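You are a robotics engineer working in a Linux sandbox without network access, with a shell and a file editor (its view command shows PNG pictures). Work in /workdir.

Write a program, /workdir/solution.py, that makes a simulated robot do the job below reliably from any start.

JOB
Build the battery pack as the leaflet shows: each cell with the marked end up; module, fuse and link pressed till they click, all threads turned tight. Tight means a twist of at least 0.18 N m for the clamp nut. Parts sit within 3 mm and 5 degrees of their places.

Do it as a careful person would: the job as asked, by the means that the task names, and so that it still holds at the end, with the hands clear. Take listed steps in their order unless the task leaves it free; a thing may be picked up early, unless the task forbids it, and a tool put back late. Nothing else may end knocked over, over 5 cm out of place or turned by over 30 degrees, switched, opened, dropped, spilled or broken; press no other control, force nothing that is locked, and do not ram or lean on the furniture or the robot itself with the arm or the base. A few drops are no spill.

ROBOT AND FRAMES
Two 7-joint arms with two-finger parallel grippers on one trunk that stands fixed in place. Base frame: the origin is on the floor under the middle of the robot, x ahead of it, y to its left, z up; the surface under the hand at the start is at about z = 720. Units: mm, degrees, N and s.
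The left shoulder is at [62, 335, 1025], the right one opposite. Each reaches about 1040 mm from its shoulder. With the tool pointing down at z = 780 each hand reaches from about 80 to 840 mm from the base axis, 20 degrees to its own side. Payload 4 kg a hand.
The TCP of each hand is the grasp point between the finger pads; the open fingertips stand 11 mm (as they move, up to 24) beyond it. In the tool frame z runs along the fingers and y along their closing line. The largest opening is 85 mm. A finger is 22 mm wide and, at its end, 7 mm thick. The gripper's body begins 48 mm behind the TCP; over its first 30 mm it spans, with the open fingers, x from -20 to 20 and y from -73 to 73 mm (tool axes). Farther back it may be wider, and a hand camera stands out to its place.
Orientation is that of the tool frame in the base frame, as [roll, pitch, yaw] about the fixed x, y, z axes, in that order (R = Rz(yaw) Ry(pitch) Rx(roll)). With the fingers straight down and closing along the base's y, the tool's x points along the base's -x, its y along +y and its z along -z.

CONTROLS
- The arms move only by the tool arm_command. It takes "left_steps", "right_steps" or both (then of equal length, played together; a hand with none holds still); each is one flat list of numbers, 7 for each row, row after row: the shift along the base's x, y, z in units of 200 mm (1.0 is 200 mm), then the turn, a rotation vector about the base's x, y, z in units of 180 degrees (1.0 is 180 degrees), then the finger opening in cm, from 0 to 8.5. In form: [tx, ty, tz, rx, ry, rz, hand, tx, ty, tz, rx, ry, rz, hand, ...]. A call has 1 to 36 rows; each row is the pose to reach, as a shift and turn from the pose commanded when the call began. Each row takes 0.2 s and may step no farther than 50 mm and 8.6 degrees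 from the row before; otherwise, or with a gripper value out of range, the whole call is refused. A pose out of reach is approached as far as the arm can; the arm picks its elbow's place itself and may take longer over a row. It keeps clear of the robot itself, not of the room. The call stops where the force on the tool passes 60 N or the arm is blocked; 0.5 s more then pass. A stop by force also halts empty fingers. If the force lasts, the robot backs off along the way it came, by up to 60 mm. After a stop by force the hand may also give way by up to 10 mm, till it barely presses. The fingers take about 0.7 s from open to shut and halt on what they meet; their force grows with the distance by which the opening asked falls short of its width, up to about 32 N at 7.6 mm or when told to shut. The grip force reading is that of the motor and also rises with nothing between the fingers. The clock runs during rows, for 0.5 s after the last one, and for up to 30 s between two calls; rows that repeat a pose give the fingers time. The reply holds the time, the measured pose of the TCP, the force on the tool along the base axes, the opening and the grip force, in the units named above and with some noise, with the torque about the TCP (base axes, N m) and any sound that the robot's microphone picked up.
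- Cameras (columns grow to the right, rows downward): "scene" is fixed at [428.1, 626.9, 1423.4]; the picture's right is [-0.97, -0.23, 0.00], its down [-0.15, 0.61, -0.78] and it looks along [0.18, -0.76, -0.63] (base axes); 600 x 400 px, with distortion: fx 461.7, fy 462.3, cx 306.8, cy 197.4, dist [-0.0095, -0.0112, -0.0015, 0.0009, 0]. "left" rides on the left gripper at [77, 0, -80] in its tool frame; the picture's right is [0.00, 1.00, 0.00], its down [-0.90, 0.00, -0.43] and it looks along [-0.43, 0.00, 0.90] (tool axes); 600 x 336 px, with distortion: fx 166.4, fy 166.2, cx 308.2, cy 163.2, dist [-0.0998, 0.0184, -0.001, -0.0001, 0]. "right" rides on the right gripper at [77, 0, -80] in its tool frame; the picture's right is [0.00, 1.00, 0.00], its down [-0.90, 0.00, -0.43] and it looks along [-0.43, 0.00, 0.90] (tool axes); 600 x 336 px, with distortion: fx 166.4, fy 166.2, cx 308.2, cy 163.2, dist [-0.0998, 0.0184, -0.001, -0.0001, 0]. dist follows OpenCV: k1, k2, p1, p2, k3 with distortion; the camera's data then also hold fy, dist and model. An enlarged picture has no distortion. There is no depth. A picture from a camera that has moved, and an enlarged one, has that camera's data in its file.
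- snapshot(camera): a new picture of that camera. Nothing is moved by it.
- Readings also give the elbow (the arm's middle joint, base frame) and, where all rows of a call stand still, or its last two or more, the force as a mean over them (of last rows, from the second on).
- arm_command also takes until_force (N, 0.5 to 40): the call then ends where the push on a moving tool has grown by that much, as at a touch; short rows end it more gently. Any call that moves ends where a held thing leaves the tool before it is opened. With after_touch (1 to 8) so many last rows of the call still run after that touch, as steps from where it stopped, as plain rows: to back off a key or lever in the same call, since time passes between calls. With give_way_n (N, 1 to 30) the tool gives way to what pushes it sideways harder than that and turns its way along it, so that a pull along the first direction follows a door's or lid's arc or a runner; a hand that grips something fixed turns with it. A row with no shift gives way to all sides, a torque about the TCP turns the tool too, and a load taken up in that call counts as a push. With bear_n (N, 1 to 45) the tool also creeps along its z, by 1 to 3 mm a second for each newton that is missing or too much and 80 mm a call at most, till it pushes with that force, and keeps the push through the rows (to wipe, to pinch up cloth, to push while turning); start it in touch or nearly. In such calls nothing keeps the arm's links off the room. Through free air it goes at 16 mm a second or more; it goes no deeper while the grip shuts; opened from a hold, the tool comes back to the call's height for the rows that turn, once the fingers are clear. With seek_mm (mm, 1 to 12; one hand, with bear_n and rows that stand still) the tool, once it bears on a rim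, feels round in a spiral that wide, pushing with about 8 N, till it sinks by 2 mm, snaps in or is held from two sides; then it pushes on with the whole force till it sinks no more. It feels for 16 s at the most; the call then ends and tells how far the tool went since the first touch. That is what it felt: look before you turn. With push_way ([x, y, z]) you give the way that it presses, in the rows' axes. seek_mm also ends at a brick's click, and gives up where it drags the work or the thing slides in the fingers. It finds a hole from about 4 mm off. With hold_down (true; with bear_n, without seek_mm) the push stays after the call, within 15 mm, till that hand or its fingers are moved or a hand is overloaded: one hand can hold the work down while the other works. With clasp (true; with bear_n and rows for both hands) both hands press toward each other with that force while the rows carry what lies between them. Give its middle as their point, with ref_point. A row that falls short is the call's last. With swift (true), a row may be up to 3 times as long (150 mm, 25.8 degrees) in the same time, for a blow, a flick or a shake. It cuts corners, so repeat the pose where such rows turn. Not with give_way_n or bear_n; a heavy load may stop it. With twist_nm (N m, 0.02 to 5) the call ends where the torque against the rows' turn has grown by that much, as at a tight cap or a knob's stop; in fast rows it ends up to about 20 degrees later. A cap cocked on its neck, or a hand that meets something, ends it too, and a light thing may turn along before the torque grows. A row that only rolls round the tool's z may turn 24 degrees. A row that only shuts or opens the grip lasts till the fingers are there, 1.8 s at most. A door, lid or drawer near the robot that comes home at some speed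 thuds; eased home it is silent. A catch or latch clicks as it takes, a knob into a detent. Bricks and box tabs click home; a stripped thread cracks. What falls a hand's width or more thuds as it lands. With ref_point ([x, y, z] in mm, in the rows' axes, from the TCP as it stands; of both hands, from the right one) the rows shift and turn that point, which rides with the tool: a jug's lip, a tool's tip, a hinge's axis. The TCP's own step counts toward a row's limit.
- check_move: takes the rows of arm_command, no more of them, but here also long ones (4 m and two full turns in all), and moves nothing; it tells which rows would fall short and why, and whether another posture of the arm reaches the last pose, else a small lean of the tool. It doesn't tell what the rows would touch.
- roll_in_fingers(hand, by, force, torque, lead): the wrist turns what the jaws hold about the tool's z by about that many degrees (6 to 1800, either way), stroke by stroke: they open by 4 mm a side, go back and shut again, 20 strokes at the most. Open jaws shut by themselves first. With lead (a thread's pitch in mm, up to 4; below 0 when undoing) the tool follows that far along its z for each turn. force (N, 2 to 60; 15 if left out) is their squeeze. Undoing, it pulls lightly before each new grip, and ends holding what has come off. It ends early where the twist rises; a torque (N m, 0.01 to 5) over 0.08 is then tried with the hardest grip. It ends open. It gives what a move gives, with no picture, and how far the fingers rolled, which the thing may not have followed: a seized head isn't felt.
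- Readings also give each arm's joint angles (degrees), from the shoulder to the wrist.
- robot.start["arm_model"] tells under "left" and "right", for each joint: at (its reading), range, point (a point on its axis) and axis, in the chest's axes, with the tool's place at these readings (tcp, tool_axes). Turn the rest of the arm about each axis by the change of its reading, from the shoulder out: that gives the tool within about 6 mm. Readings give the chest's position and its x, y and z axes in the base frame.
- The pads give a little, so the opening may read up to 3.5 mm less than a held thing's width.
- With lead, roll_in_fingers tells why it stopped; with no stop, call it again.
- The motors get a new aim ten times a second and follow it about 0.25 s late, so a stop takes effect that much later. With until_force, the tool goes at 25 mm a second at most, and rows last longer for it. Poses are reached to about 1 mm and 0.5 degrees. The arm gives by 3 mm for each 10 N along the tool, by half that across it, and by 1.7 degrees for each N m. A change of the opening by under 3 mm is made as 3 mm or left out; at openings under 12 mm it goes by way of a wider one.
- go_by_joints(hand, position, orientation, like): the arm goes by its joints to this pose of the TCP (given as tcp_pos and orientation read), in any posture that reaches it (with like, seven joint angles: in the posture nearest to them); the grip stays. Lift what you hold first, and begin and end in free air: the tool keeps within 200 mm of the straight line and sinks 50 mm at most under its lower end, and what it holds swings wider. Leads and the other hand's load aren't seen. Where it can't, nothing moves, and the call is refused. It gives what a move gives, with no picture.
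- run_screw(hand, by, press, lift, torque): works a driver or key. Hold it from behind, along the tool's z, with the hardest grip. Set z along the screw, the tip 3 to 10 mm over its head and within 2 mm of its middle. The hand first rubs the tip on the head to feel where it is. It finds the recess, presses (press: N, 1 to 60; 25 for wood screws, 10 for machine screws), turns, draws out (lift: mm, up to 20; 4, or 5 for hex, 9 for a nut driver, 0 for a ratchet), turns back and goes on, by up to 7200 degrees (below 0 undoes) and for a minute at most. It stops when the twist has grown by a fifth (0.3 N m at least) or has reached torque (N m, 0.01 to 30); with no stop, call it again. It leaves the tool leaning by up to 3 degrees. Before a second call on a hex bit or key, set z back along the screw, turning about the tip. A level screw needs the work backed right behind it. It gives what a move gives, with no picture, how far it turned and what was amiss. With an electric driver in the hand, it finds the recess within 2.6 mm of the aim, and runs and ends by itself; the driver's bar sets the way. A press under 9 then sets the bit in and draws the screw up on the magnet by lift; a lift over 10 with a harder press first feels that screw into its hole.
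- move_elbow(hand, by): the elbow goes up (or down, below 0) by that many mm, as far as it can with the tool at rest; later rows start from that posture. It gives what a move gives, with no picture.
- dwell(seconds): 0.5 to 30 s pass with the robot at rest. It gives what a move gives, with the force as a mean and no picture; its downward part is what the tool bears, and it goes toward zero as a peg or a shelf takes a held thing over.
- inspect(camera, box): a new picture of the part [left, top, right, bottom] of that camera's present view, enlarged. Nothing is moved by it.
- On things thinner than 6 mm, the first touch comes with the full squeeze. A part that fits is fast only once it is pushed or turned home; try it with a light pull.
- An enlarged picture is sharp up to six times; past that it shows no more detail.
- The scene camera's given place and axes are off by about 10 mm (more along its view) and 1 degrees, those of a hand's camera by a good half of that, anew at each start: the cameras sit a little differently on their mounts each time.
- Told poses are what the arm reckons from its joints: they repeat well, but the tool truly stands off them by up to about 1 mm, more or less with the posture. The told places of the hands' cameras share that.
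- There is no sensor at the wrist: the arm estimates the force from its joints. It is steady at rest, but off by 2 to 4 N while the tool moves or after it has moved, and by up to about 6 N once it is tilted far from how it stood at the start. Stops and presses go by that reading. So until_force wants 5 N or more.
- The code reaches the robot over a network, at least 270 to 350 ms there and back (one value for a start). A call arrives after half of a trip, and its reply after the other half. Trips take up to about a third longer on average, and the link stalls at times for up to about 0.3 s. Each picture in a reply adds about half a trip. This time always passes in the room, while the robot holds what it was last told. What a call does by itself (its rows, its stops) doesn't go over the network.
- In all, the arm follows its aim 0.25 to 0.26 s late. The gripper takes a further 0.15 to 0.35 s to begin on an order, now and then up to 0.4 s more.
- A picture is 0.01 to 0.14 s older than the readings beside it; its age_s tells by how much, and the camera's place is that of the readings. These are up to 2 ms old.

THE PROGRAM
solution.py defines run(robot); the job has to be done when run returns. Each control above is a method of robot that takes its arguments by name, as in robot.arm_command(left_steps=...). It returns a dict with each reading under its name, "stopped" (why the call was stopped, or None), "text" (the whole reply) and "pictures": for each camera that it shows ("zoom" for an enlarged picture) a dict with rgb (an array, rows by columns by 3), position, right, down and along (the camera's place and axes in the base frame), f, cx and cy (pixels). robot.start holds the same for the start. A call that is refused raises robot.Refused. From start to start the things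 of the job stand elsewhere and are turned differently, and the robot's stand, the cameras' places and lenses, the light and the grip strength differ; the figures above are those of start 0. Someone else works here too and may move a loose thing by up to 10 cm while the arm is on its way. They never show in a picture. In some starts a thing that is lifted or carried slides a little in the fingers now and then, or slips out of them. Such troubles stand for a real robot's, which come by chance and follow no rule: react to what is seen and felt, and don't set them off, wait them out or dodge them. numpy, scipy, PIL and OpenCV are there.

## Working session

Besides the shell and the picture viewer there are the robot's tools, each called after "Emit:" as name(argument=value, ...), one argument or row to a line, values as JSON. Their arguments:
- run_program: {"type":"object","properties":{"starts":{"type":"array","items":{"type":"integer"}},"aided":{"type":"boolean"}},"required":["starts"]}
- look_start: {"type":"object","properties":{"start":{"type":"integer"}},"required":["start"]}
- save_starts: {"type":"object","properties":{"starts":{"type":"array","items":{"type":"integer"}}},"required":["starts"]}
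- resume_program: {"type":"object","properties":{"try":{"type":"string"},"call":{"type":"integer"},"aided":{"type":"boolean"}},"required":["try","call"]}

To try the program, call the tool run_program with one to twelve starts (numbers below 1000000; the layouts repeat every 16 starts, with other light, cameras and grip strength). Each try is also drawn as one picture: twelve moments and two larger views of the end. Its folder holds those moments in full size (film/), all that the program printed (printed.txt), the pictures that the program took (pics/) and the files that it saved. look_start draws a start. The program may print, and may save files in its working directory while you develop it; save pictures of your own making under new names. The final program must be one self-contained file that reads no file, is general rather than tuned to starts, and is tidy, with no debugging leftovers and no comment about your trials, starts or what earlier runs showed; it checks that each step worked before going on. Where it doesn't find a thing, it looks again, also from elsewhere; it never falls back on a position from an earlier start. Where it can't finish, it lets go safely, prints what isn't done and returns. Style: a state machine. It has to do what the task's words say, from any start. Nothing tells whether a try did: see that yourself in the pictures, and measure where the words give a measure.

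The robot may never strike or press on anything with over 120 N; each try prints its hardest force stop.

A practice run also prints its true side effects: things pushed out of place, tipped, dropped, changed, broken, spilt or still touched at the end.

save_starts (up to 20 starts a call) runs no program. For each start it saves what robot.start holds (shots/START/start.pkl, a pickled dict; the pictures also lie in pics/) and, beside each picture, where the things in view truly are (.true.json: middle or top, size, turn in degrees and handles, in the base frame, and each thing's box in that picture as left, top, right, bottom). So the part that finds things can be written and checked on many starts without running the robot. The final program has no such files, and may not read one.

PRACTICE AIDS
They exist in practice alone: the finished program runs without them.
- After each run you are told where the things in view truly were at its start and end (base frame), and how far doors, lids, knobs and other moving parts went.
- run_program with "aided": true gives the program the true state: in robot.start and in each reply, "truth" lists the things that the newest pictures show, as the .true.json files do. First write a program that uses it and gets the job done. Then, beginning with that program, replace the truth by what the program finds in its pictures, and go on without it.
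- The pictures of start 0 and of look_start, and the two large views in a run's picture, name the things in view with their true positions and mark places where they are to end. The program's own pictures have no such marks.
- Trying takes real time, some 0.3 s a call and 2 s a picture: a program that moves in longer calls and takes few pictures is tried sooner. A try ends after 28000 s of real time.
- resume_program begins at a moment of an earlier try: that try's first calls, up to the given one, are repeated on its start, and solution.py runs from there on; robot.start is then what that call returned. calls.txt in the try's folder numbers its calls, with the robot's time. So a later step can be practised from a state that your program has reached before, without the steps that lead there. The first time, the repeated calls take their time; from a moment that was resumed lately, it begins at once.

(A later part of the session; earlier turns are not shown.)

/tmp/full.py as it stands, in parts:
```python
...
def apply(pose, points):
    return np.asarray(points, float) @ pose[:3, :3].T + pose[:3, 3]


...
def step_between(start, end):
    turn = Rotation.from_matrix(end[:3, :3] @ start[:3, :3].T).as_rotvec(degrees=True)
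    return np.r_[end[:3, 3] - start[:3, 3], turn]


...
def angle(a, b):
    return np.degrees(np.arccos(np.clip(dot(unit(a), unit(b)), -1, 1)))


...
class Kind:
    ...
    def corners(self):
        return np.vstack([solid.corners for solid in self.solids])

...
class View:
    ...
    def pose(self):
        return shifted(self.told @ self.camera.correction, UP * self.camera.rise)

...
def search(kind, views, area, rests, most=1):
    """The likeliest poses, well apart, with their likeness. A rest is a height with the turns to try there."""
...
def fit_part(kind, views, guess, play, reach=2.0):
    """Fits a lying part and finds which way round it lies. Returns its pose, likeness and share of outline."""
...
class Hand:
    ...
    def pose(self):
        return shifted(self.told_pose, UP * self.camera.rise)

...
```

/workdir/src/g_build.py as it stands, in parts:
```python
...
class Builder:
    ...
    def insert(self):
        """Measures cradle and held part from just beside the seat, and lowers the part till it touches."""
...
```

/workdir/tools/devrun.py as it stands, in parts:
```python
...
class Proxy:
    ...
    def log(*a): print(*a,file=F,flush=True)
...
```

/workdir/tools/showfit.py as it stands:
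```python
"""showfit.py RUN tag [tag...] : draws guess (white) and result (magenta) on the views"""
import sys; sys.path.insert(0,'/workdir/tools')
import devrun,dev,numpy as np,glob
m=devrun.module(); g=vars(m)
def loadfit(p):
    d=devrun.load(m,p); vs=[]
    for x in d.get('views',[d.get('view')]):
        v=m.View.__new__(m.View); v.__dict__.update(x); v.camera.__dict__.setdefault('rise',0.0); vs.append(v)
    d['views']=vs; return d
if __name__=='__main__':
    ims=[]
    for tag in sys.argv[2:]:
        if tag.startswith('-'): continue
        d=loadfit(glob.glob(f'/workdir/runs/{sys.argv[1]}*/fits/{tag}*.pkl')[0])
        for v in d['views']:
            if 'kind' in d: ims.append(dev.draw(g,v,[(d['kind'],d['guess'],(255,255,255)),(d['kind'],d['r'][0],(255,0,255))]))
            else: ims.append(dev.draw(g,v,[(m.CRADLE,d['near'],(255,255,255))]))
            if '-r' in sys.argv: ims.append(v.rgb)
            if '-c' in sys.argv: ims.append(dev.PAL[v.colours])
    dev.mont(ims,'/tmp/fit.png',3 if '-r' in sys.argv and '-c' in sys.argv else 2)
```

View /tmp/fit.png

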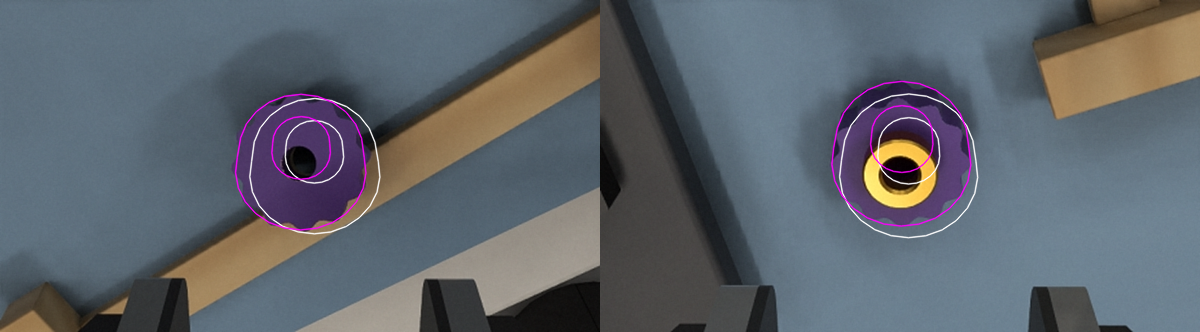

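```bash
cd /workdir; python3 tools/ins.py 041_start444 'guard' 3 2>&1 | grep -v "label\|S\[.* [2-9][0-9]\.[0-9]*\]" | cut -c1-220; python3 tools/ins.py 041_start439 'guard' 3 2>&1 | grep -v "label\|S\[.* [2-9][0-9]\.[0-9]*\]" | cut -c1-220
```

```text
FETCH #539 t1457 guard module>guard module [561.23 -74.2 728.3 ] l-15/-180:0.0 l-15/177:0.2
INSERT #549 t1483
 fit 553_o34 check_hold guard module step [-1.74 0.02 -0.97 -0. 0. 0.] [0.94] err [2.85 -1.73 0.02] tilt 0.2/0
 #557 l {uf8} w24.0 F[0 0 0] e[0.5 -0.5 0.2] S[0.6 -0.4 9.9]0.2deg,y0.1
 #558 l {uf8} w24.0 F[2 -1 1] e[0.7 -0.3 9.7] S[0.8 -0.2 7.7]0.3deg,y0.1 STOP7: TOUCH
WORK_IN #558 t1497
 #559 l {rock: 8} w24.0 F[0 0 7] e[1.6 -0.9 -0.1] S[1.9 -0.9 7.6]0.5deg,y-0.1
 #560 l {bear_n: 9, seek_mm: 2.5} w24.0 F[-1 2 6] e[7. 4.4 3.] S[7. 4.7 6.3]0.2deg,y-0.8 the left tool went since the first touch: [5.4, 5.8, -1.3]
 #561 l {rock: 8} w24.0 F[-2 1 9] e[7. 4.2 3.6] S[1.5 0.7 6.2]0.2deg,y-0.2
 #562 l w24.0 F[-1 -4 2] e[4.2 3.1 0.5] S[5.4 3.9 6.6]0.3deg,y-0.3
PRINT Setback in work_in: the guard module stopped 6.7 mm over its seat
FETCH #539 t1457 guard module>guard module [561.23 -74.2 728.3 ] l-15/-180:0.0 l-15/177:0.2
INSERT #565 t1528
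 fit 569_o35 check_hold guard module step [-0.25 -0. -0.16 -0. 0. 0.] [1.] err [2.55 -2.68 0.21] tilt 0.2/0
 #573 l {uf8} w24.0 F[1 0 1] e[0.1 -0.7 -0.4] S[0.1 -0.6 9.3]0.1deg,y0.0
 #574 l {uf8} w24.0 F[0 -1 2] e[0.5 -0.6 9.] S[0.6 -0.5 7.]0.1deg,y-0.0 STOP7: TOUCH
WORK_IN #574 t1541
 #575 l {rock: 8} w24.0 F[0 -1 8] e[1.5 -1. 0.] S[1.7 -0.9 6.9]0.4deg,y-0.1
 #576 l {bear_n: 9, seek_mm: 2.5} w24.0 F[-2 -1 9] e[-0.4 2.3 3.8] S[-0.7 2. 5.6]0.5deg,y-0.5 the left tool went since the first touch: [-2.4, 3.6, -1.6]
 #577 l {rock: 8} w24.0 F[0 -2 8] e[-0.5 2.6 5.9] S[-0.2 0.4 5.6]0.7deg,y0.2
 #578 l w24.0 F[3 -6 0] e[-0.5 0.6 0.3] S[-0.5 0.6 5.8]1.6deg,y0.7
PRINT Setback in work_in: the guard module stopped 6.0 mm over its seat
FETCH #539 t1457 guard module>guard module [561.23 -74.2 728.3 ] l-15/-180:0.0 l-15/177:0.2
INSERT #581 t1574
 fit 585_o36 check_hold guard module step [-0.19 0. -0.09 -0. 0. 0.] [0.97] err [1.84 -2.09 -0.4] tilt 0.1/0
 #589 l {uf8} w24.0 F[3 -1 0] e[0.6 -0.3 -0.5] S[0.6 -0.2 9.2]0.2deg,y-0.3
 #590 l {uf8} w24.0 F[1 0 1] e[0.6 -0.2 9.] S[0.7 -0.1 7.]0.0deg,y-0.3 STOP7: TOUCH
WORK_IN #590 t1587
 #591 l {rock: 8} w24.0 F[0 0 8] e[1.7 -0.8 0.1] S[2. -0.6 7.1]0.4deg,y0.1
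 #592 l {bear_n: 9, seek_mm: 2.5} w24.0 F[-1 -3 10] e[-1.2 2.6 3.2] S[-1.3 2.3 5.4]0.5deg,y-0.1 the left tool went since the first touch: [-3.1, 3.5, -1.7]
 #593 l {rock: 8} w24.0 F[1 -2 8] e[-1.2 2.7 6.1] S[-0.1 0.4 5.2]0.6deg,y-0.2
 #594 l w24.0 F[4 -5 1] e[-1.5 1.6 0.2] S[-1.6 1.6 5.4]1.2deg,y-0.4
PRINT Setback in work_in: the guard module stopped 5.5 mm over its seat
FETCH #541 t1463 guard module>guard module [ 621.38 -197.44 728.3 ] r+15/92:0.0 r+15/-5:0.4
INSERT #550 t1484
 fit 555_o34 check_hold guard module step [0.29 0.04 0.02 0. -0. -0.] [0.97] err [-0.09 -0.12 0.59] tilt 0.1/0
 #559 r {uf8} w24.0 F[0 1 -2] e[-0. 0.1 -0.7] S[-0.1 0.1 9.]0.0deg,y0.3
 #560 r {uf8} w24.0 F[1 1 -1] e[0.3 0.7 7.9] S[0.2 0.7 5.9]0.0deg,y0.3 STOP7: TOUCH
WORK_IN #560 t1505
 #561 r {rock: 8} w24.0 F[-3 -2 8] e[0.3 0.5 -0.6] S[0.2 0.5 5.3]0.1deg,y0.2
 #562 r {bear_n: 9, seek_mm: 2.5} w24.0 F[-3 -3 6] e[-2.9 0.5 5.1] S[-2.9 0.2 5.6]0.1deg,y0.2 the right tool went since the first touch: [-3.2, -0.2, -0.2]
 #563 r {rock: 8} w24.0 F[-5 -5 8] e[-2.8 0.7 3.6] S[-0.5 0.2 5.6]0.3deg,y0.7
 #564 r w24.0 F[3 -3 0] e[-0.1 0. 0.] S[-0.5 0.2 5.6]0.5deg,y1.2
PRINT Setback in work_in: the guard module stopped 5.6 mm over its seat
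FETCH #541 t1463 guard module>guard module [ 621.38 -197.44 728.3 ] r+15/92:0.0 r+15/-5:0.4
INSERT #567 t1539
 fit 571_o35 check_hold guard module step [0.03 0.02 -0.04 0. 0. -0.] [0.96] err [-0.69 0.5 0.52] tilt 0.2/0
 #575 r {uf8} w24.0 F[-1 0 -1] e[0.1 0.4 -0.4] S[0.2 0.4 9.3]0.1deg,y0.1
 #576 r {uf8} w24.0 F[0 -1 1] e[-0.1 0.8 8.2] S[-0.1 0.8 6.3]0.1deg,y0.1 STOP8: TOUCH
WORK_IN #576 t1552
 #577 r {rock: 8} w24.0 F[-4 -2 9] e[-0.1 0.4 -0.6] S[-0.1 0.3 5.6]0.0deg,y-0.0
 #578 r {bear_n: 9, seek_mm: 2.5} w24.0 F[2 3 5] e[-2.6 1.2 5.1] S[-2.5 1.5 5.3]1.0deg,y1.0 the right tool went since the first touch: [-2.5, 0.8, -0.5]
 #579 r {rock: 8} w24.0 F[0 3 7] e[-2.6 1. 3.1] S[-0.3 0.5 5.1]1.0deg,y0.7
 #580 r w24.0 F[4 3 1] e[-1.5 -0.9 -0.1] S[-1.5 -0.4 5.]1.7deg,y1.1
PRESS #580 t1580
 #581 r {bear_n: 18} w24.0 F[4 5 17] e[-2.4 -1.4 -0.2] S[-2. -0.3 5.1]3.1deg,y1.0
 #582 r {bear_n: 28} w24.0 F[9 6 25] e[2.1 1.9 9.6] S[-2.1 -0.3 1.3]4.1deg,y0.9
 #583 r w24.0 F[4 4 9] e[-2.6 -0.5 -0.6] S[-4.4 -0.7 0.8]4.9deg,y1.5 heard: snap
 tq [0.09, 0.13, -0.09] [(cradle, [687, 22, 765], -92.0), (clamp, [707, 22, 793], 0), (strip, [708, 22, 805], 0), (nut, [711, 129, 810], 0), (nut, [704, -85, 810], 0), (module, [662, 83, 743], 5)]
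RELEASE #584 t1589
 fit 587_o36 stands_at guard module step [-0.77 -0.81 0.39 -0.04 -0.32 0.46] [0.95] err [0.06 0.13 0.27] tilt 5.1/5
```

```bash
cd /workdir; ls runs/041_start439 | head -20; for d in runs/04[01]_start* runs/038_start4{03,14} runs/027_start3{20,21,22,28,31}; do echo -n "${d##*/} "; grep -A1 "heard:.*snap" $d/log.txt | grep "tq" | tail -1 | grep -o "('\(module\|fuse\|link\)', [^)]*)" | tr -d "'" | tr '\n' ' '; grep "^FETCH.*>\(guard module\|fuse\|link\) " $d/log.txt | awk '{print $NF}' | tr '\n' ' '; echo; done
```

```text
calls.txt
ck
cur.py
film
film.png
fits
log.txt
pics
printed.txt
solution.py
040_start416 (module, [699, -9, 742], 1) (fuse, [692, -81, 750], 2) (link, [686, -143, 750], 1) r-15/-94:0.3 r-55/-5:1.7 r-55/-5:1.8 
040_start419 (module, [634, -32, 743], 2) (fuse, [622, -103, 749], 1) (link, [613, -165, 750], 1) r+15/-3:0.2 r-45/-8:3.1 r-55/-8:1.9 
040_start420 (module, [697, 60, 742], 0) (fuse, [697, -12, 749], 0) (link, [697, -75, 750], 1) r-15/179:0.6 r-55/0:1.6 l-55/0:1.4 
040_start423 (module, [705, 69, 743], 4) (fuse, [700, -2, 750], 1) (link, [695, -65, 750], 2) r+30/-3:0.4 r+45/174:2.5 r-55/-4:1.5 
040_start425 (module, [655, 70, 743], 2) (fuse, [650, -2, 749], 1) (link, [645, -65, 750], 2) r-15/174:0.3 r-55/-4:1.6 l-55/-4:1.4 
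040_start430 (module, [659, 75, 742], 0) (fuse, [653, 3, 749], 1) (link, [649, -60, 750], 2) r-15/-179:0.3 r-55/-3:1.6 l-55/-4:1.4 
041_start432 (module, [619, -20, 742], 1) (fuse, [614, -92, 749], 0) (link, [609, -155, 750], 1) r+15/-3:0.2 r-15/176:0.2 l-55/-3:1.5 l-55/-4:1.6 
041_start433 (module, [647, 18, 742], 2) (fuse, [647, -55, 749], 0) (link, [647, -118, 750], 1) r+15/0:0.2 r+45/-179:3.4 r-55/0:2.0 
041_start434 
041_start436 (module, [657, 65, 742], 2) (fuse, [656, -6, 749], 0) (link, [655, -70, 750], 0) r-15/179:0.3 r-55/0:1.6 l-55/0:1.4 
041_start437 
041_start438 (module, [627, 130, 742], 1) (fuse, [628, 58, 749], 1) (link, [628, -4, 750], 1) l+15/0:0.3 r+45/-179:2.6 r-45/0:2.6 
041_start439 (module, [662, 82, 743], 4) (fuse, [660, 11, 749], 0) (link, [658, -52, 750], 3) r+15/-5:0.4 r+45/176:2.6 l-55/-1:1.4 
041_start440 (module, [638, 38, 742], 1) (fuse, [626, -33, 749], 0) (link, [615, -95, 750], 0) r+15/-9:0.3 l-55/-10:1.9 r-45/-10:2.6 
041_start443 
041_start444 l-15/177:0.2 l+15/-7:0.3 l-15/171:0.2 
041_start445 
041_start447 (module, [638, 56, 742], 2) (fuse, [645, -16, 749], 0) (link, [650, -79, 750], 0) r+15/0:0.3 r-45/0:3.0 l-55/5:1.3 
038_start403 (module, [583, -21, 742], 1) (fuse, [579, -92, 749], 1) (link, [575, -155, 750], 1) r+15/-5:0.2 r+15/-3:0.2 r-45/-2:3.5 l-55/-2:1.6 
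038_start414 (module, [602, 37, 742], 1) (fuse, [601, -35, 749], 0) (link, [600, -98, 750], 0) r-15/-179:0.3 r-15/179:0.2 l-55/-1:1.6 l-55/-1:1.4 
027_start320 (module, [613, -6, 742], 0) (fuse, [595, -75, 749], 0) (link, [579, -137, 750], 1) r+15/-14:0.2 r-15/165:0.2 r-55/-14:1.5 l-55/-13:1.5 
027_start321 (module, [624, 10, 742], 0) (fuse, [627, -62, 750], 0) (link, [629, -125, 750], 0) r+15/1:0.2 r+45/-178:3.6 r-55/2:2.1 
027_start322 (module, [650, 53, 742], 0) (fuse, [643, -18, 749], 0) (link, [636, -81, 750], 0) r+15/-3:0.3 r-55/-4:1.6 r-55/-5:1.6 
027_start328 (module, [628, 14, 742], 1) (fuse, [624, -58, 749], 0) (link, [620, -120, 750], 1) r+15/-4:0.2 l-55/-4:1.6 r-45/-2:3.4 
027_start331 (module, [618, -33, 742], 0) (fuse, [608, -105, 749], 0) (link, [599, -166, 750], 0) r+0/171:0.4 l-55/-9:1.6 l-55/-8:1.7 
```

```bash
cd /workdir; cat > tools/hs.py <<'P'
"""hs.py RUNNO PATTERN: one line of heights per insert"""
import sys,re,glob
for f in sorted(glob.glob(f'/workdir/runs/{sys.argv[1]}*/log.txt')):
    on=False; out=''; st=''
    for l in open(f):
        if l.startswith('FETCH'):
            on=bool(re.search(sys.argv[2],l.split('>')[1].split('[')[0])); head=f.split('/')[-2][-3:]+' '+l.split('>')[1].split('[')[0][:9]+' '+l.split()[-1].split(':')[0]
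        if re.match('[A-Z_]+ #',l):
            st=l.split()[0]
            if st=='INSERT' and on: out+='\n'+head; first=True
            if st=='PRESS_HOME' and on: out+=' HOME'
            if st=='CHECK_SEAT' and on: out+=' CHECK'
        if on and l.startswith('PRINT'): out+=' !'+l.split(': ',1)[-1][:50].strip()
        if on and l.startswith('  #') and st in('INSERT','WORK_IN','PRESS','PRESS_HOME'):
            m=re.search(r'S\[([^]]*)\]([\d.]+)deg',l); o=re.search(r'over ([-\d.]+)',l); b=re.search(r"bear_n': (\d+)",l)
            tag='s' if 'seek' in l else 'r' if 'rock' in l else 'b%s:'%b[1] if b else 't' if 'until' in l else ''
            if m and tag:
                v=[float(x) for x in m[1].split()]
                if tag!='t' or 'stopped' in l or ' e[' in l and v[2]<5: out+=' %s%.1f'%(tag,v[2])+('/%s'%m[2] if float(m[2])>1 else '')+('(%.0f,%.0f)'%(v[0],v[1]) if tag=='s' else '')
            elif o and tag: out+=' %s%s'%(tag,o[1])
            if 'heard' in l: out+='*'
    if out: print(out[1:])
P
python3 tools/hs.py 041 'guard|fuse|link'; python3 tools/hs.py 041 'clamp|strip|nut'
```

```text
!the fingers shut to 0 mm, not to 24 mm
432 guard mod r-15/176 t5.1 r3.5 b18:-1.0/1.5*
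432 fuse  l-55/-3 t8.0 r4.1 b18:4.0/2.1 HOME t4.7 b20:0.3*
432 link  l-55/-4 t0.9 b9:0.8 b18:-0.4/1.4* !PRINT The battery pack is built.
433 guard mod r+15/0 t6.7 r5.3 s4.2(1,0) r3.6 b18:3.2/2.3 b28:1.5/3.1*
433 fuse  r+45/-179 t6.9 r5.0 b18:4.9/2.1 HOME t5.2 b20:0.9*
433 link  r-55/0 t1.6 b9:1.4 b18:0.6/1.8* !PRINT The battery pack is built.
436 guard mod r-15/179 t5.6 r4.4 b18:-0.0/1.8*
436 fuse  r-55/0 t4.6 r2.4 b18:0.1/2.2*
436 link  l-55/0 t0.2 b9:0.0 b18:-0.5/1.7** !PRINT The battery pack is built.
438 guard mod l+15/0 t5.6 r4.8 b18:-0.0/1.2*
438 fuse  r+45/-179 t12.4 r12.4 s5.6(1,-1) r3.8 b18:0.9/1.9*
438 link  r-45/0 t7.0 r0.9 b18:-0.1/1.9* !PRINT The battery pack is built.
439 guard mod r+15/-5 t5.9 r5.3 s5.6(-3,0) r5.6 !the guard module stopped 5.6 mm over its seat
439 guard mod r+15/-5 t6.3 r5.6 s5.3(-2,2) r5.1 b18:5.1/3.1 b28:1.3/4.1*
439 fuse  r+45/176 t6.4 r4.6 b18:4.4/2.9 HOME t4.9 b20:4.5 b32:0.9*
439 link  l-55/-1 t6.5 r0.2 b18:0.1/2.1 HOME t2.2 b20:0.5* !PRINT The battery pack is built.
440 guard mod r+15/-9 t6.4 r4.9 b18:0.6/1.5*
440 fuse  l-55/-10 t11.7 r11.6 s5.1(-2,1) r3.2 b18:2.0/1.8 HOME t2.7 b20:0.4*
440 link  r-45/-10 t1.5 b9:1.4 b18:1.1/2.4 HOME t1.6 b20:0.6* !PRINT The battery pack is built.
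444 guard mod l-15/177 t7.7 r7.6 s6.3(7,5) r6.2 !the guard module stopped 6.7 mm over its seat
444 guard mod l-15/177 t7.0 r6.9 s5.6(-1,2) r5.6 !the guard module stopped 6.0 mm over its seat
444 guard mod l-15/177 t7.0 r7.1 s5.4(-1,2) r5.2 !the guard module stopped 5.5 mm over its seat
444 guard mod l+15/-7 t6.4 r5.4 s5.3/1.2(1,8) r5.3 !the guard module stopped 5.4 mm over its seat
444 guard mod l+15/-7 t6.3 r5.9 s5.6(-0,-0) r5.5 !the guard module stopped 5.5 mm over its seat
444 guard mod l+15/-7 t6.0 r5.7 s5.4(-0,-0) r5.3 !the guard module stopped 5.6 mm over its seat !the fingers shut to 0 mm, not to 24 mm !guard module, fuse, link
447 guard mod r+15/0 t5.7 r5.2 s3.6(-5,1) r3.0 b18:3.2/2.6 b28:0.4/3.2*
447 fuse  r-45/0 t4.5 r2.8 b18:0.7/1.1*
447 link  l-55/5 t0.7 b9:0.6 b18:0.5/1.8 HOME t1.6 b20:1.1 b32:-0.0* !PRINT The battery pack is built.
432 clamp  r+30/85 t0.4 b9:0.4
432 contact s r-30/175 t-1.6 b9:-2.1
432 right nut r+0/-169 t0.4 b9:0.4
432 left nut  l+0/160 t2.8 r2.5 s-0.6(1,-9) b9:-0.6
433 clamp  r-30/-88 t-0.7 b9:-0.7
433 contact s r+15/1 t0.3 b9:0.5
433 right nut r+0/-148 t0.8 b9:0.8
433 left nut  l+0/151 t3.0 r3.0 s0.3(0,1) b9:0.3 !the right nut does not get tight
434 clamp  l-45/90 t-0.9 b9:-1.0
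434 contact s l-30/-179 t9.5 r9.6 s-1.4(-0,-4) b9:-1.3
434 right nut r+0/-164 t0.8 b9:0.8
434 left nut  l+0/165 t1.7 b9:-0.4 CHECK !the left nut is not in its seat
434 left nut  l+0/165 t1.4 b9:1.4 CHECK !the left nut is not in its seat !no way was found to hold the nut !no way was found to hold the nut !no way was found to hold the nut !no way was found to hold the nut !no way was found to hold the nut !right nut, left nut, guard module, fuse, link
436 clamp  r-45/-91 t-0.4 b9:-0.4
436 contact s l+30/0 t-1.3 b9:-2.4
436 right nut r+0/-166 t0.6 b9:0.6
436 left nut  l+0/163 t0.0 b9:0.0 !the right nut does not get tight
438 clamp  l-30/91 t0.7 b9:0.7
438 contact s l-15/-178 t14.6 !the contact strip met something over its seat
438 contact s l-15/-178 t14.1 r9.3 s2.8(3,-0) r3.0
438 right nut r+0/-148 t0.4 b9:0.4
438 left nut  l+0/166 t4.5 t2.4 r-0.5
439 clamp  r+45/85 t13.8 r14.0 s0.2(-0,-2) b9:0.3
439 contact s l-30/175 t10.9 r10.7 s0.1(2,3) b9:-0.0
439 right nut r+0/-154 t-1.0 b9:-1.1
439 left nut  l+0/160 t5.2 r1.7 !the left nut stopped 4.3 mm over its seat
439 left nut  l+0/160 t4.8 t2.8 r2.5 s-3.2(1,2) b9:-3.3
440 clamp  r-30/-94 !the right arm was held up: stopped in row 1 (right
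440 clamp  r-30/-94 t0.6 b9:0.5
440 contact s r+15/-4 t-0.2 b9:-0.1
440 right nut r+0/-154 t1.5 b9:1.5
440 left nut  l+0/160 t3.4 r3.4 s0.6/1.1(0,-0) b9:0.5/1.1
443 clamp  r-15/-90 t-0.9 b9:-0.9
443 contact s r-15/179 t0.1 b9:0.1
443 right nut r+0/-166 t0.6 b9:0.5
443 left nut  l+0/148 t4.4 r3.2 s-5.2(-6,-10) b9:-5.1 CHECK !the left nut is not in its seat CHECK !the left nut is not in its seat CHECK !the left nut is not in its seat CHECK !the left nut is not in its seat CHECK !the left nut is not in its seat CHECK !the left nut is not in its seat CHECK !the left nut is not in its seat !right nut, left nut, guard module, fuse, link
444 clamp  r+45/90 t14.6 r14.4 s0.7(0,-3) b9:0.7
444 contact s r-15/-179 t-0.2 b9:-0.3
444 right nut r+0/-164 t3.1 r3.1 s-0.2(-2,8) b9:-0.1
444 left nut  l+0/150 t1.8 b9:1.8
445 clamp  l+45/-89 t12.6 r12.7 s4.8/3.2(-0,5) r4.7/3.4 !the clamp stopped 4.2 mm over its seat
445 clamp  l+45/-89 t12.4 r12.3 s-1.7/1.3(-2,5) b9:-1.3/1.2 !no way was found to hold the contact strip !no way was found to hold the contact strip !no way was found to hold the contact strip !no way was found to hold the contact strip !no way was found to hold the contact strip !no way was found to hold the contact strip !no way was found to hold the contact strip !contact strip, right nut, left nut, guard module,
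447 clamp  r+45/89 t14.8 r14.7 s7.2/1.5(1,-4) r7.2/1.5 !the clamp stopped 7.4 mm over its seat
447 clamp  r+45/89 t17.7 !the clamp met something over its seat
447 clamp  r+45/89 t16.7 r16.5 s2.4(-1,-5) r2.9
447 contact s l+30/0 t-0.9 b9:-0.9
447 right nut r+0/-165 t0.4 b9:0.4
447 left nut  l+0/164 t2.3 r2.3 !the right nut does not get tight
```

```bash
cd /workdir; for r in 447 445 444 439; do grep -A42 "^EXAMINE" runs/041_start$r/log.txt | grep "fit.*clamp\|^FETCH.*clamp\|PRINT" | cut -c1-170 | head -5; awk '/^FETCH.*clamp>/{f=1} /^EXAM/{f=0} f&&/check_hold|label/' runs/041_start$r/log.txt | cut -c1-170; echo; done
```

```text
  fit 298_p9 confirm clamp step [-0.16 -0.27 -0.04  0.    0.   -0.09] [0.74 0.83] err [ 0.3  -0.4  -0.17] tilt 0.0/0
FETCH #323 t589 clamp>clamp [635.3   -0.4  732.18] r+45/89:0.0 r+45/89:1.1
  fit 329_p13 confirm clamp step [-5.7  -3.3  -0.02 -0.01 -0.    4.18] [0.79 0.87] err [ 0.61 -3.7  -0.18] tilt 0.0/0
FETCH #329 t606 clamp>clamp [629.61  -3.7  732.17] r+45/93:0.0 r+45/89:1.1
  fit 332_p14 confirm clamp step [ 0.37  0.03 -0.01 -0.   -0.   -0.  ] [0.84 0.86] err [ 0.98 -3.67 -0.19] tilt 0.0/0
  label (10, array([ 0.44,  0.26, -1.19,  0.2 ]))
  fit 340_o22 check_hold clamp step [-0.71  0.04 -0.66  0.   -0.21  0.  ] [0.79] err [ 0.56 -4.76  0.15] tilt 0.2/0
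  label (10, array([-0.7 ,  2.87, -0.7 , -0.03]))
  fit 356_o23 check_hold clamp step [-1.31 -0.01 -1.38 -0.01  0.2  -0.  ] [0.06] err [ 0.17 -5.03  1.68] tilt 0.3/3
  fit 356_o24 check_hold clamp step [-2.12  0.02 -3.44  0.    0.26  0.01] [0.55] err [ 0.15 -5.93  3.71] tilt 0.4/3
  label (9, array([ 0.18,  0.04, -1.18,  0.05]))
  fit 368_o25 check_hold clamp step [ 1.15  0.02  1.11  0.01 -0.2   0.  ] [0.77] err [ 0.54 -5.96  1.28] tilt 0.1/1
  label (16, array([ 1.04,  4.3 ,  0.06, -0.03]))
  fit 394_o27 check_hold contact strip step [ 0.48  0.   -0.02  0.    0.    0.  ] [0.94] err [1.77 0.28 0.11] tilt 0.1/0

  fit 438_p10 confirm clamp step [ 3.51 -0.45 -0.01 -0.   -0.    0.02] [0.77 0.52] err [ 4.83 -1.04 -0.5 ] tilt 0.0/0
FETCH #438 t818 clamp>clamp [616.83  99.96 731.85] l+45/-94:0.0 l+45/-89:0.7
  fit 441_p11 confirm clamp step [-2.34  4.38 -0.02  0.01 -0.   -0.06] [0.72 0.89] err [ 2.49  3.34 -0.52] tilt 0.0/0
  fit 449_o25 check_hold clamp step [-0.08 -0.02 -0.09 -0.   -0.01 -0.01] [0.93] err [ 1.47  3.85 -1.71] tilt 0.5/1
PRINT Setback in work_in: the clamp stopped 4.2 mm over its seat
  label (12, array([ 1.01, -0.57, -0.02,  0.53]))
  fit 449_o25 check_hold clamp step [-0.08 -0.02 -0.09 -0.   -0.01 -0.01] [0.93] err [ 1.47  3.85 -1.71] tilt 0.5/1
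  label (14, array([ 0.58, -4.65,  0.  ,  0.02]))
  fit 465_o26 check_hold clamp step [ 0.03  0.02  0.01  0.01 -0.03  0.01] [0.93] err [ 2.18  4.1  -1.69] tilt 0.3/1

  fit 305_p9 confirm clamp step [-0.11  0.49 -0.05 -0.   -0.   -0.04] [0.86 0.74] err [1.24 0.62 0.1 ] tilt 0.0/0
FETCH #305 t569 clamp>clamp [643.24 -77.38 732.45] r+45/88:0.0 r+45/90:0.5
  fit 308_p10 confirm clamp step [-1.22 -2.36 -0.   -0.01  0.   -0.16] [0.86 0.95] err [ 0.02 -1.74  0.1 ] tilt 0.0/0
  fit 316_o24 check_hold clamp step [-0.69 -0.06 -0.71 -0.02 -0.08 -0.03] [0.88] err [ 0.21 -3.29 -0.32] tilt 0.1/0
  fit 328_o25 stands_at clamp step [-0.68 -0.76 -0.24 -0.04 -0.   -0.02] [0.83] err [ 0.17 -3.37  0.92] tilt 0.7/0
  label (12, array([-0.57, -0.21, -0.53,  0.02]))
  fit 316_o24 check_hold clamp step [-0.69 -0.06 -0.71 -0.02 -0.08 -0.03] [0.88] err [ 0.21 -3.29 -0.32] tilt 0.1/0

  fit 304_p9 confirm clamp step [ 0.21  0.25  0.01 -0.   -0.   -0.03] [0.82 0.92] err [ 0.   -0.38  0.21] tilt 0.0/0
FETCH #304 t591 clamp>clamp [659.   -32.38 732.56] r+45/90:0.1 r+45/85:0.4
  fit 307_p10 confirm clamp step [-0.18 -0.6  -0.   -0.01 -0.   -0.2 ] [0.79 0.88] err [-0.17 -0.98  0.21] tilt 0.0/0
  fit 315_o23 check_hold clamp step [-0.4  -0.03 -0.42 -0.01  0.08 -0.01] [0.8] err [-0.88 -2.36  0.47] tilt 0.1/0
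  fit 327_o24 stands_at clamp step [-0.75 -0.07  0.34 -0.03  0.    0.08] [0.95] err [-0.97 -1.12  0.97] tilt 0.5/0
  label (14, array([ 0.36, -0.02, -0.4 ,  0.14]))
  fit 315_o23 check_hold clamp step [-0.4  -0.03 -0.42 -0.01  0.08 -0.01] [0.8] err [-0.88 -2.36  0.47] tilt 0.1/0
```

```bash
cd /workdir; awk '/^FETCH.*contact strip>/{f=1} /^EXAM/{f=0} f&&/fit|FETCH|PRINT/' runs/041_start438/log.txt | cut -c1-170;  grep "fit.*strip" runs/041_start438/log.txt | head -1 | cut -c1-170; cat tools/holds.py | head -30; cat tools/refit.py | head -30
```

```text
FETCH #328 t616 contact strip>contact strip [571.24 112.01 733.68] l-15/138:0.3 l-15/-178:0.4
  fit 331_p12 confirm contact strip step [ 1.95 -0.01 -0.   -0.   -0.    0.49] [0.65 0.54] err [-0.46  0.02  5.41] tilt 5.4/2
  fit 339_o23 check_hold contact strip step [ 1.99  0.01  1.72 -0.    0.   -0.01] [0.53] err [-1.66  1.13  3.65] tilt 0.2/4
PRINT Setback in insert: the contact strip met something over its seat
  fit 351_o24 check_hold contact strip step [ 0.09 -0.    0.23  0.    0.01 -0.01] [0.54] err [-1.35  0.72  3.08] tilt 0.1/4
  fit 363_o25 stands_at contact strip step [-4.13  0.71 -1.13 -0.01 -0.01  0.07] [0.83] err [-2.34  1.17  1.54] tilt 0.1/0
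  fit 328_p11 confirm contact strip step [  3.04  -1.79   3.69  -6.28   4.03 -16.52] [0.66 0.51] err [-2.41  0.03  5.41] tilt 5.4/2
import sys,re,glob,numpy as np
for f in sorted(glob.glob('/workdir/runs/%s_start*/log.txt'%sys.argv[1])):
    last='';out=[]
    for l in open(f):
        if l.startswith('FETCH'): last=' '.join(l.split()[-2:])
        m=re.search(r'fit (\S+) check_hold (.*) step \[(.*?)\] \[(.*?)\] (err \[(.*?)\])?',l)
        if m:
            st=np.array(m.group(3).split(),float); sh=float(m.group(4)); err=np.array((m.group(6) or '0 0 0').split(),float)
            if np.linalg.norm(st[:3])>float(sys.argv[2]) or sh<0.5 or np.linalg.norm(err)>2.8: out.append('   %s %s st%s sh%.2f err%s %s'%(m.group(1),m.group(2),st[[0,2,4]],sh,err,last))
    print(f.split('/')[-2]); print('\n'.join(out))
"""refit.py RUN/tag ... : runs the fit anew, draws the result with the outline points used (green = edge found)"""
import sys; sys.path.insert(0,'/workdir/tools')
from showfit import *
import cv2
ims=[]
for a in sys.argv[1:]:
    run,tag=a.split('/'); p=glob.glob(f'/workdir/runs/{run}*/fits/{tag}*.pkl')[0]; d=loadfit(p)
    f=m.fit_outline if '_o' in p.split('/')[-1] else m.fit_part
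    r=f(d['kind'],d['views'],d['guess'],d['play'],*d['a'],**d['k']); print(a,m.step_between(d['guess'],r[0]),r[1:])
    for v in d['views']:
        im=np.ascontiguousarray(v.rgb).astype(np.uint8).copy()
        for view,*o in m.outlines(d['kind'],[v],r[0]):
            pts,pl,found=m.find_edges(view,*o,1.2)
            for q,fd in zip(view.project(pts),found): cv2.circle(im,tuple(int(c) for c in q),2,(0,255,0) if fd else (255,0,255),-1)
        ims.append(im)
dev.mont(ims,'/tmp/fit.png',2)
```

```bash
cd /workdir; tools/py tools/showfit.py 041_start438 328_p11 331_p12 339_o23 2>&1 | tail -2
```

```text
(no output)
```

View /tmp/fit.png

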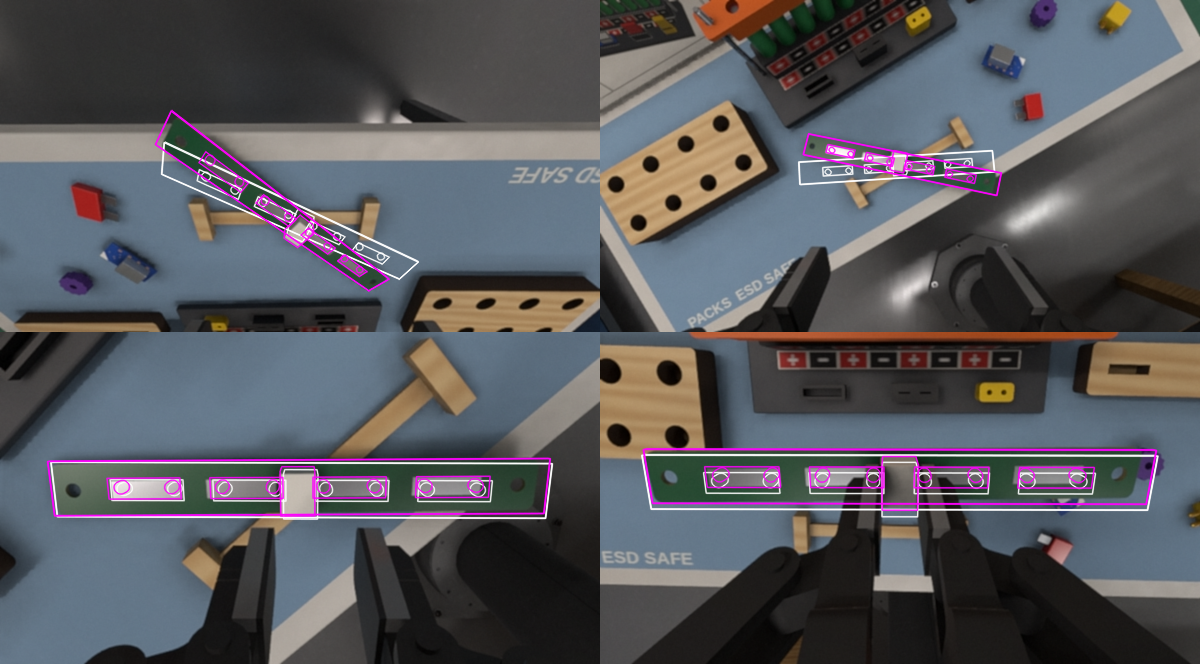

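```bash
cd /workdir; sed -n 1,25p tools/showfit.py; cat > /tmp/ev1.py <<'P'
import sys; sys.path.insert(0,'/workdir/tools')
from showfit import *
import glob,re
np.set_printoptions(precision=1,suppress=True,linewidth=200)
def err(d,pose):
    k=d['kind']; c=m.apply(pose,(k.corners.min(0)+k.corners.max(0))/2); t=d['truth']
    return '%s %.0f/%s'%(c-t['centre'],m.angle(pose[:3,2],m.UP),t['tilt']) if t else ''
for run in sorted(glob.glob('/workdir/runs/04[1]_start*')+glob.glob('/workdir/runs/038_start*')):
    for l in open(run+'/log.txt'):
        g=re.match(r'  fit (\S+) confirm (clamp|contact strip|guard module)',l)
        if not g: continue
        d=loadfit(run+'/fits/'+g[1]+'.pkl')
        if len(d['views'])<2: continue
        r1=m.fit_part(d['kind'],d['views'],d['guess'],d['play'],4)
        r2=m.fit_part(d['kind'],d['views'],r1[0],d['play'],4)
        r3=m.fit_part(d['kind'],d['views'],r2[0],d['play'],4)
        if np.linalg.norm(m.step_between(r1[0],r3[0]))>1.2 or r3[2]<0.6: print(run[-3:],g[1],g[2][:5],*['| %.2f %s'%(r[2],err(d,r[0])) for r in (r1,r2,r3)],flush=True)
P
time tools/py /tmp/ev1.py
```

```text
"""showfit.py RUN tag [tag...] : draws guess (white) and result (magenta) on the views"""
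import sys; sys.path.insert(0,'/workdir/tools')
import devrun,dev,numpy as np,glob
m=devrun.module(); g=vars(m)
def loadfit(p):
    d=devrun.load(m,p); vs=[]
    for x in d.get('views',[d.get('view')]):
        v=m.View.__new__(m.View); v.__dict__.update(x); v.camera.__dict__.setdefault('rise',0.0); vs.append(v)
    d['views']=vs; return d
if __name__=='__main__':
    ims=[]
    for tag in sys.argv[2:]:
        if tag.startswith('-'): continue
        d=loadfit(glob.glob(f'/workdir/runs/{sys.argv[1]}*/fits/{tag}*.pkl')[0])
        for v in d['views']:
            if 'kind' in d: ims.append(dev.draw(g,v,[(d['kind'],d['guess'],(255,255,255)),(d['kind'],d['r'][0],(255,0,255))]))
            else: ims.append(dev.draw(g,v,[(m.CRADLE,d['near'],(255,255,255))]))
            if '-r' in sys.argv: ims.append(v.rgb)
            if '-c' in sys.argv: ims.append(dev.PAL[v.colours])
    dev.mont(ims,'/tmp/fit.png',3 if '-r' in sys.argv and '-c' in sys.argv else 2)
405 524_p12 conta | 0.55 [ 0.4  0.7 -0.6] 2/1 | 0.55 [ 0.4  0.7 -0.7] 2/1 | 0.55 [ 0.4  0.7 -0.7] 2/1
406 319_p11 conta | 0.10 [-0.5  0.5  3.3] 27/2 | 0.77 [-0.7  0.8  3.4] 4/2 | 0.76 [-0.7  0.8  3.1] 4/2
406 403_p12 conta | 0.43 [-52.2 -38.3   7.9] 4/2 | 0.39 [-58.7 -43.1   8.9] 5/2 | 0.38 [-60.5 -44.4   9.3] 6/2
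409 300_p9 clamp | 0.52 [ 0.6 -0.7  0.2] 0/0 | 0.52 [ 0.7 -0.7  0.1] 0/0 | 0.52 [ 0.7 -0.7  0.1] 0/0
412 334_p11 conta | 0.56 [ 0.9  0.5 -0.1] 1/0 | 0.56 [ 0.9  0.5 -0. ] 1/0 | 0.56 [ 0.9  0.5 -0. ] 1/0
412 374_p15 guard | 0.85 [0.  0.8 3.3] 3/0 | 0.84 [-0.1  0.8  3.8] 4/0 | 0.84 [-0.2  0.8  3.9] 4/0
414 471_p12 conta | 0.53 [ 0.8 -0.6 -1.1] 2/0 | 0.53 [ 0.8 -0.6 -1.2] 2/0 | 0.53 [ 0.8 -0.6 -1.1] 2/0
433 311_p10 conta | 0.53 [ 3.1 -1.3 -1.3] 4/1 | 0.52 [ 3.1 -1.3 -1.3] 4/1 | 0.52 [ 3.1 -1.3 -1.2] 4/1
434 328_p11 conta | 0.58 [-0.1  0.3 -1.7] 1/0 | 0.58 [-0.1  0.3 -1.8] 1/0 | 0.58 [-0.1  0.3 -1.8] 1/0
438 301_p9 clamp | 0.50 [-1.2  0.1  0.6] 0/0 | 0.49 [-1.1  0.1  0.7] 0/0 | 0.50 [-1.2  0.1  0.7] 0/0
438 328_p11 conta | 0.51 [-2.4  0.   5.4] 5/2 | 0.51 [-2.5  0.   5.7] 6/2 | 0.51 [-2.5  0.   5.7] 6/2
445 438_p10 clamp | 0.52 [ 4.8 -1.  -0.5] 0/0 | 0.52 [ 4.8 -1.  -0.5] 0/0 | 0.52 [ 4.8 -1.  -0.5] 0/0
445 484_p12 conta | 0.53 [ 4.6 -0.6 -6.8] 3/0 | 0.53 [ 4.7 -0.6 -7.1] 3/0 | 0.52 [ 4.6 -0.5 -7. ] 3/0
445 567_p13 conta | 0.53 [ 4.4 -0.7 -5.6] 2/0 | 0.51 [ 4.5 -0.8 -5.9] 2/0 | 0.53 [ 4.5 -0.7 -5.8] 2/0
445 650_p14 conta | 0.49 [ 4.6 -0.7 -6.5] 2/0 | 0.51 [ 4.1 -3.6 -7.4] 3/0 | 0.52 [ 4.1 -3.6 -7.4] 3/0
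445 734_p15 conta | 0.50 [ 4.4 -3.5 -7.6] 2/0 | 0.51 [ 4.4 -3.6 -7.9] 3/0 | 0.52 [ 4.9 -0.9 -7.4] 3/0
445 818_p16 conta | 0.53 [ 4.5 -0.9 -6.1] 2/0 | 0.54 [ 4.5 -0.9 -6.3] 3/0 | 0.53 [ 4.6 -0.8 -6.3] 3/0
445 901_p17 conta | 0.54 [ 4.6 -0.8 -6.3] 3/0 | 0.53 [ 4.7 -1.  -6.6] 3/0 | 0.52 [ 4.7 -0.8 -6.5] 2/0
445 984_p18 conta | 0.51 [ 4.7 -0.8 -6.7] 3/0 | 0.51 [ 4.  -3.1 -7. ] 3/0 | 0.51 [ 4.7 -1.  -6.9] 3/0
real	0m32.431s
user	0m28.984s
sys	0m2.633s
```

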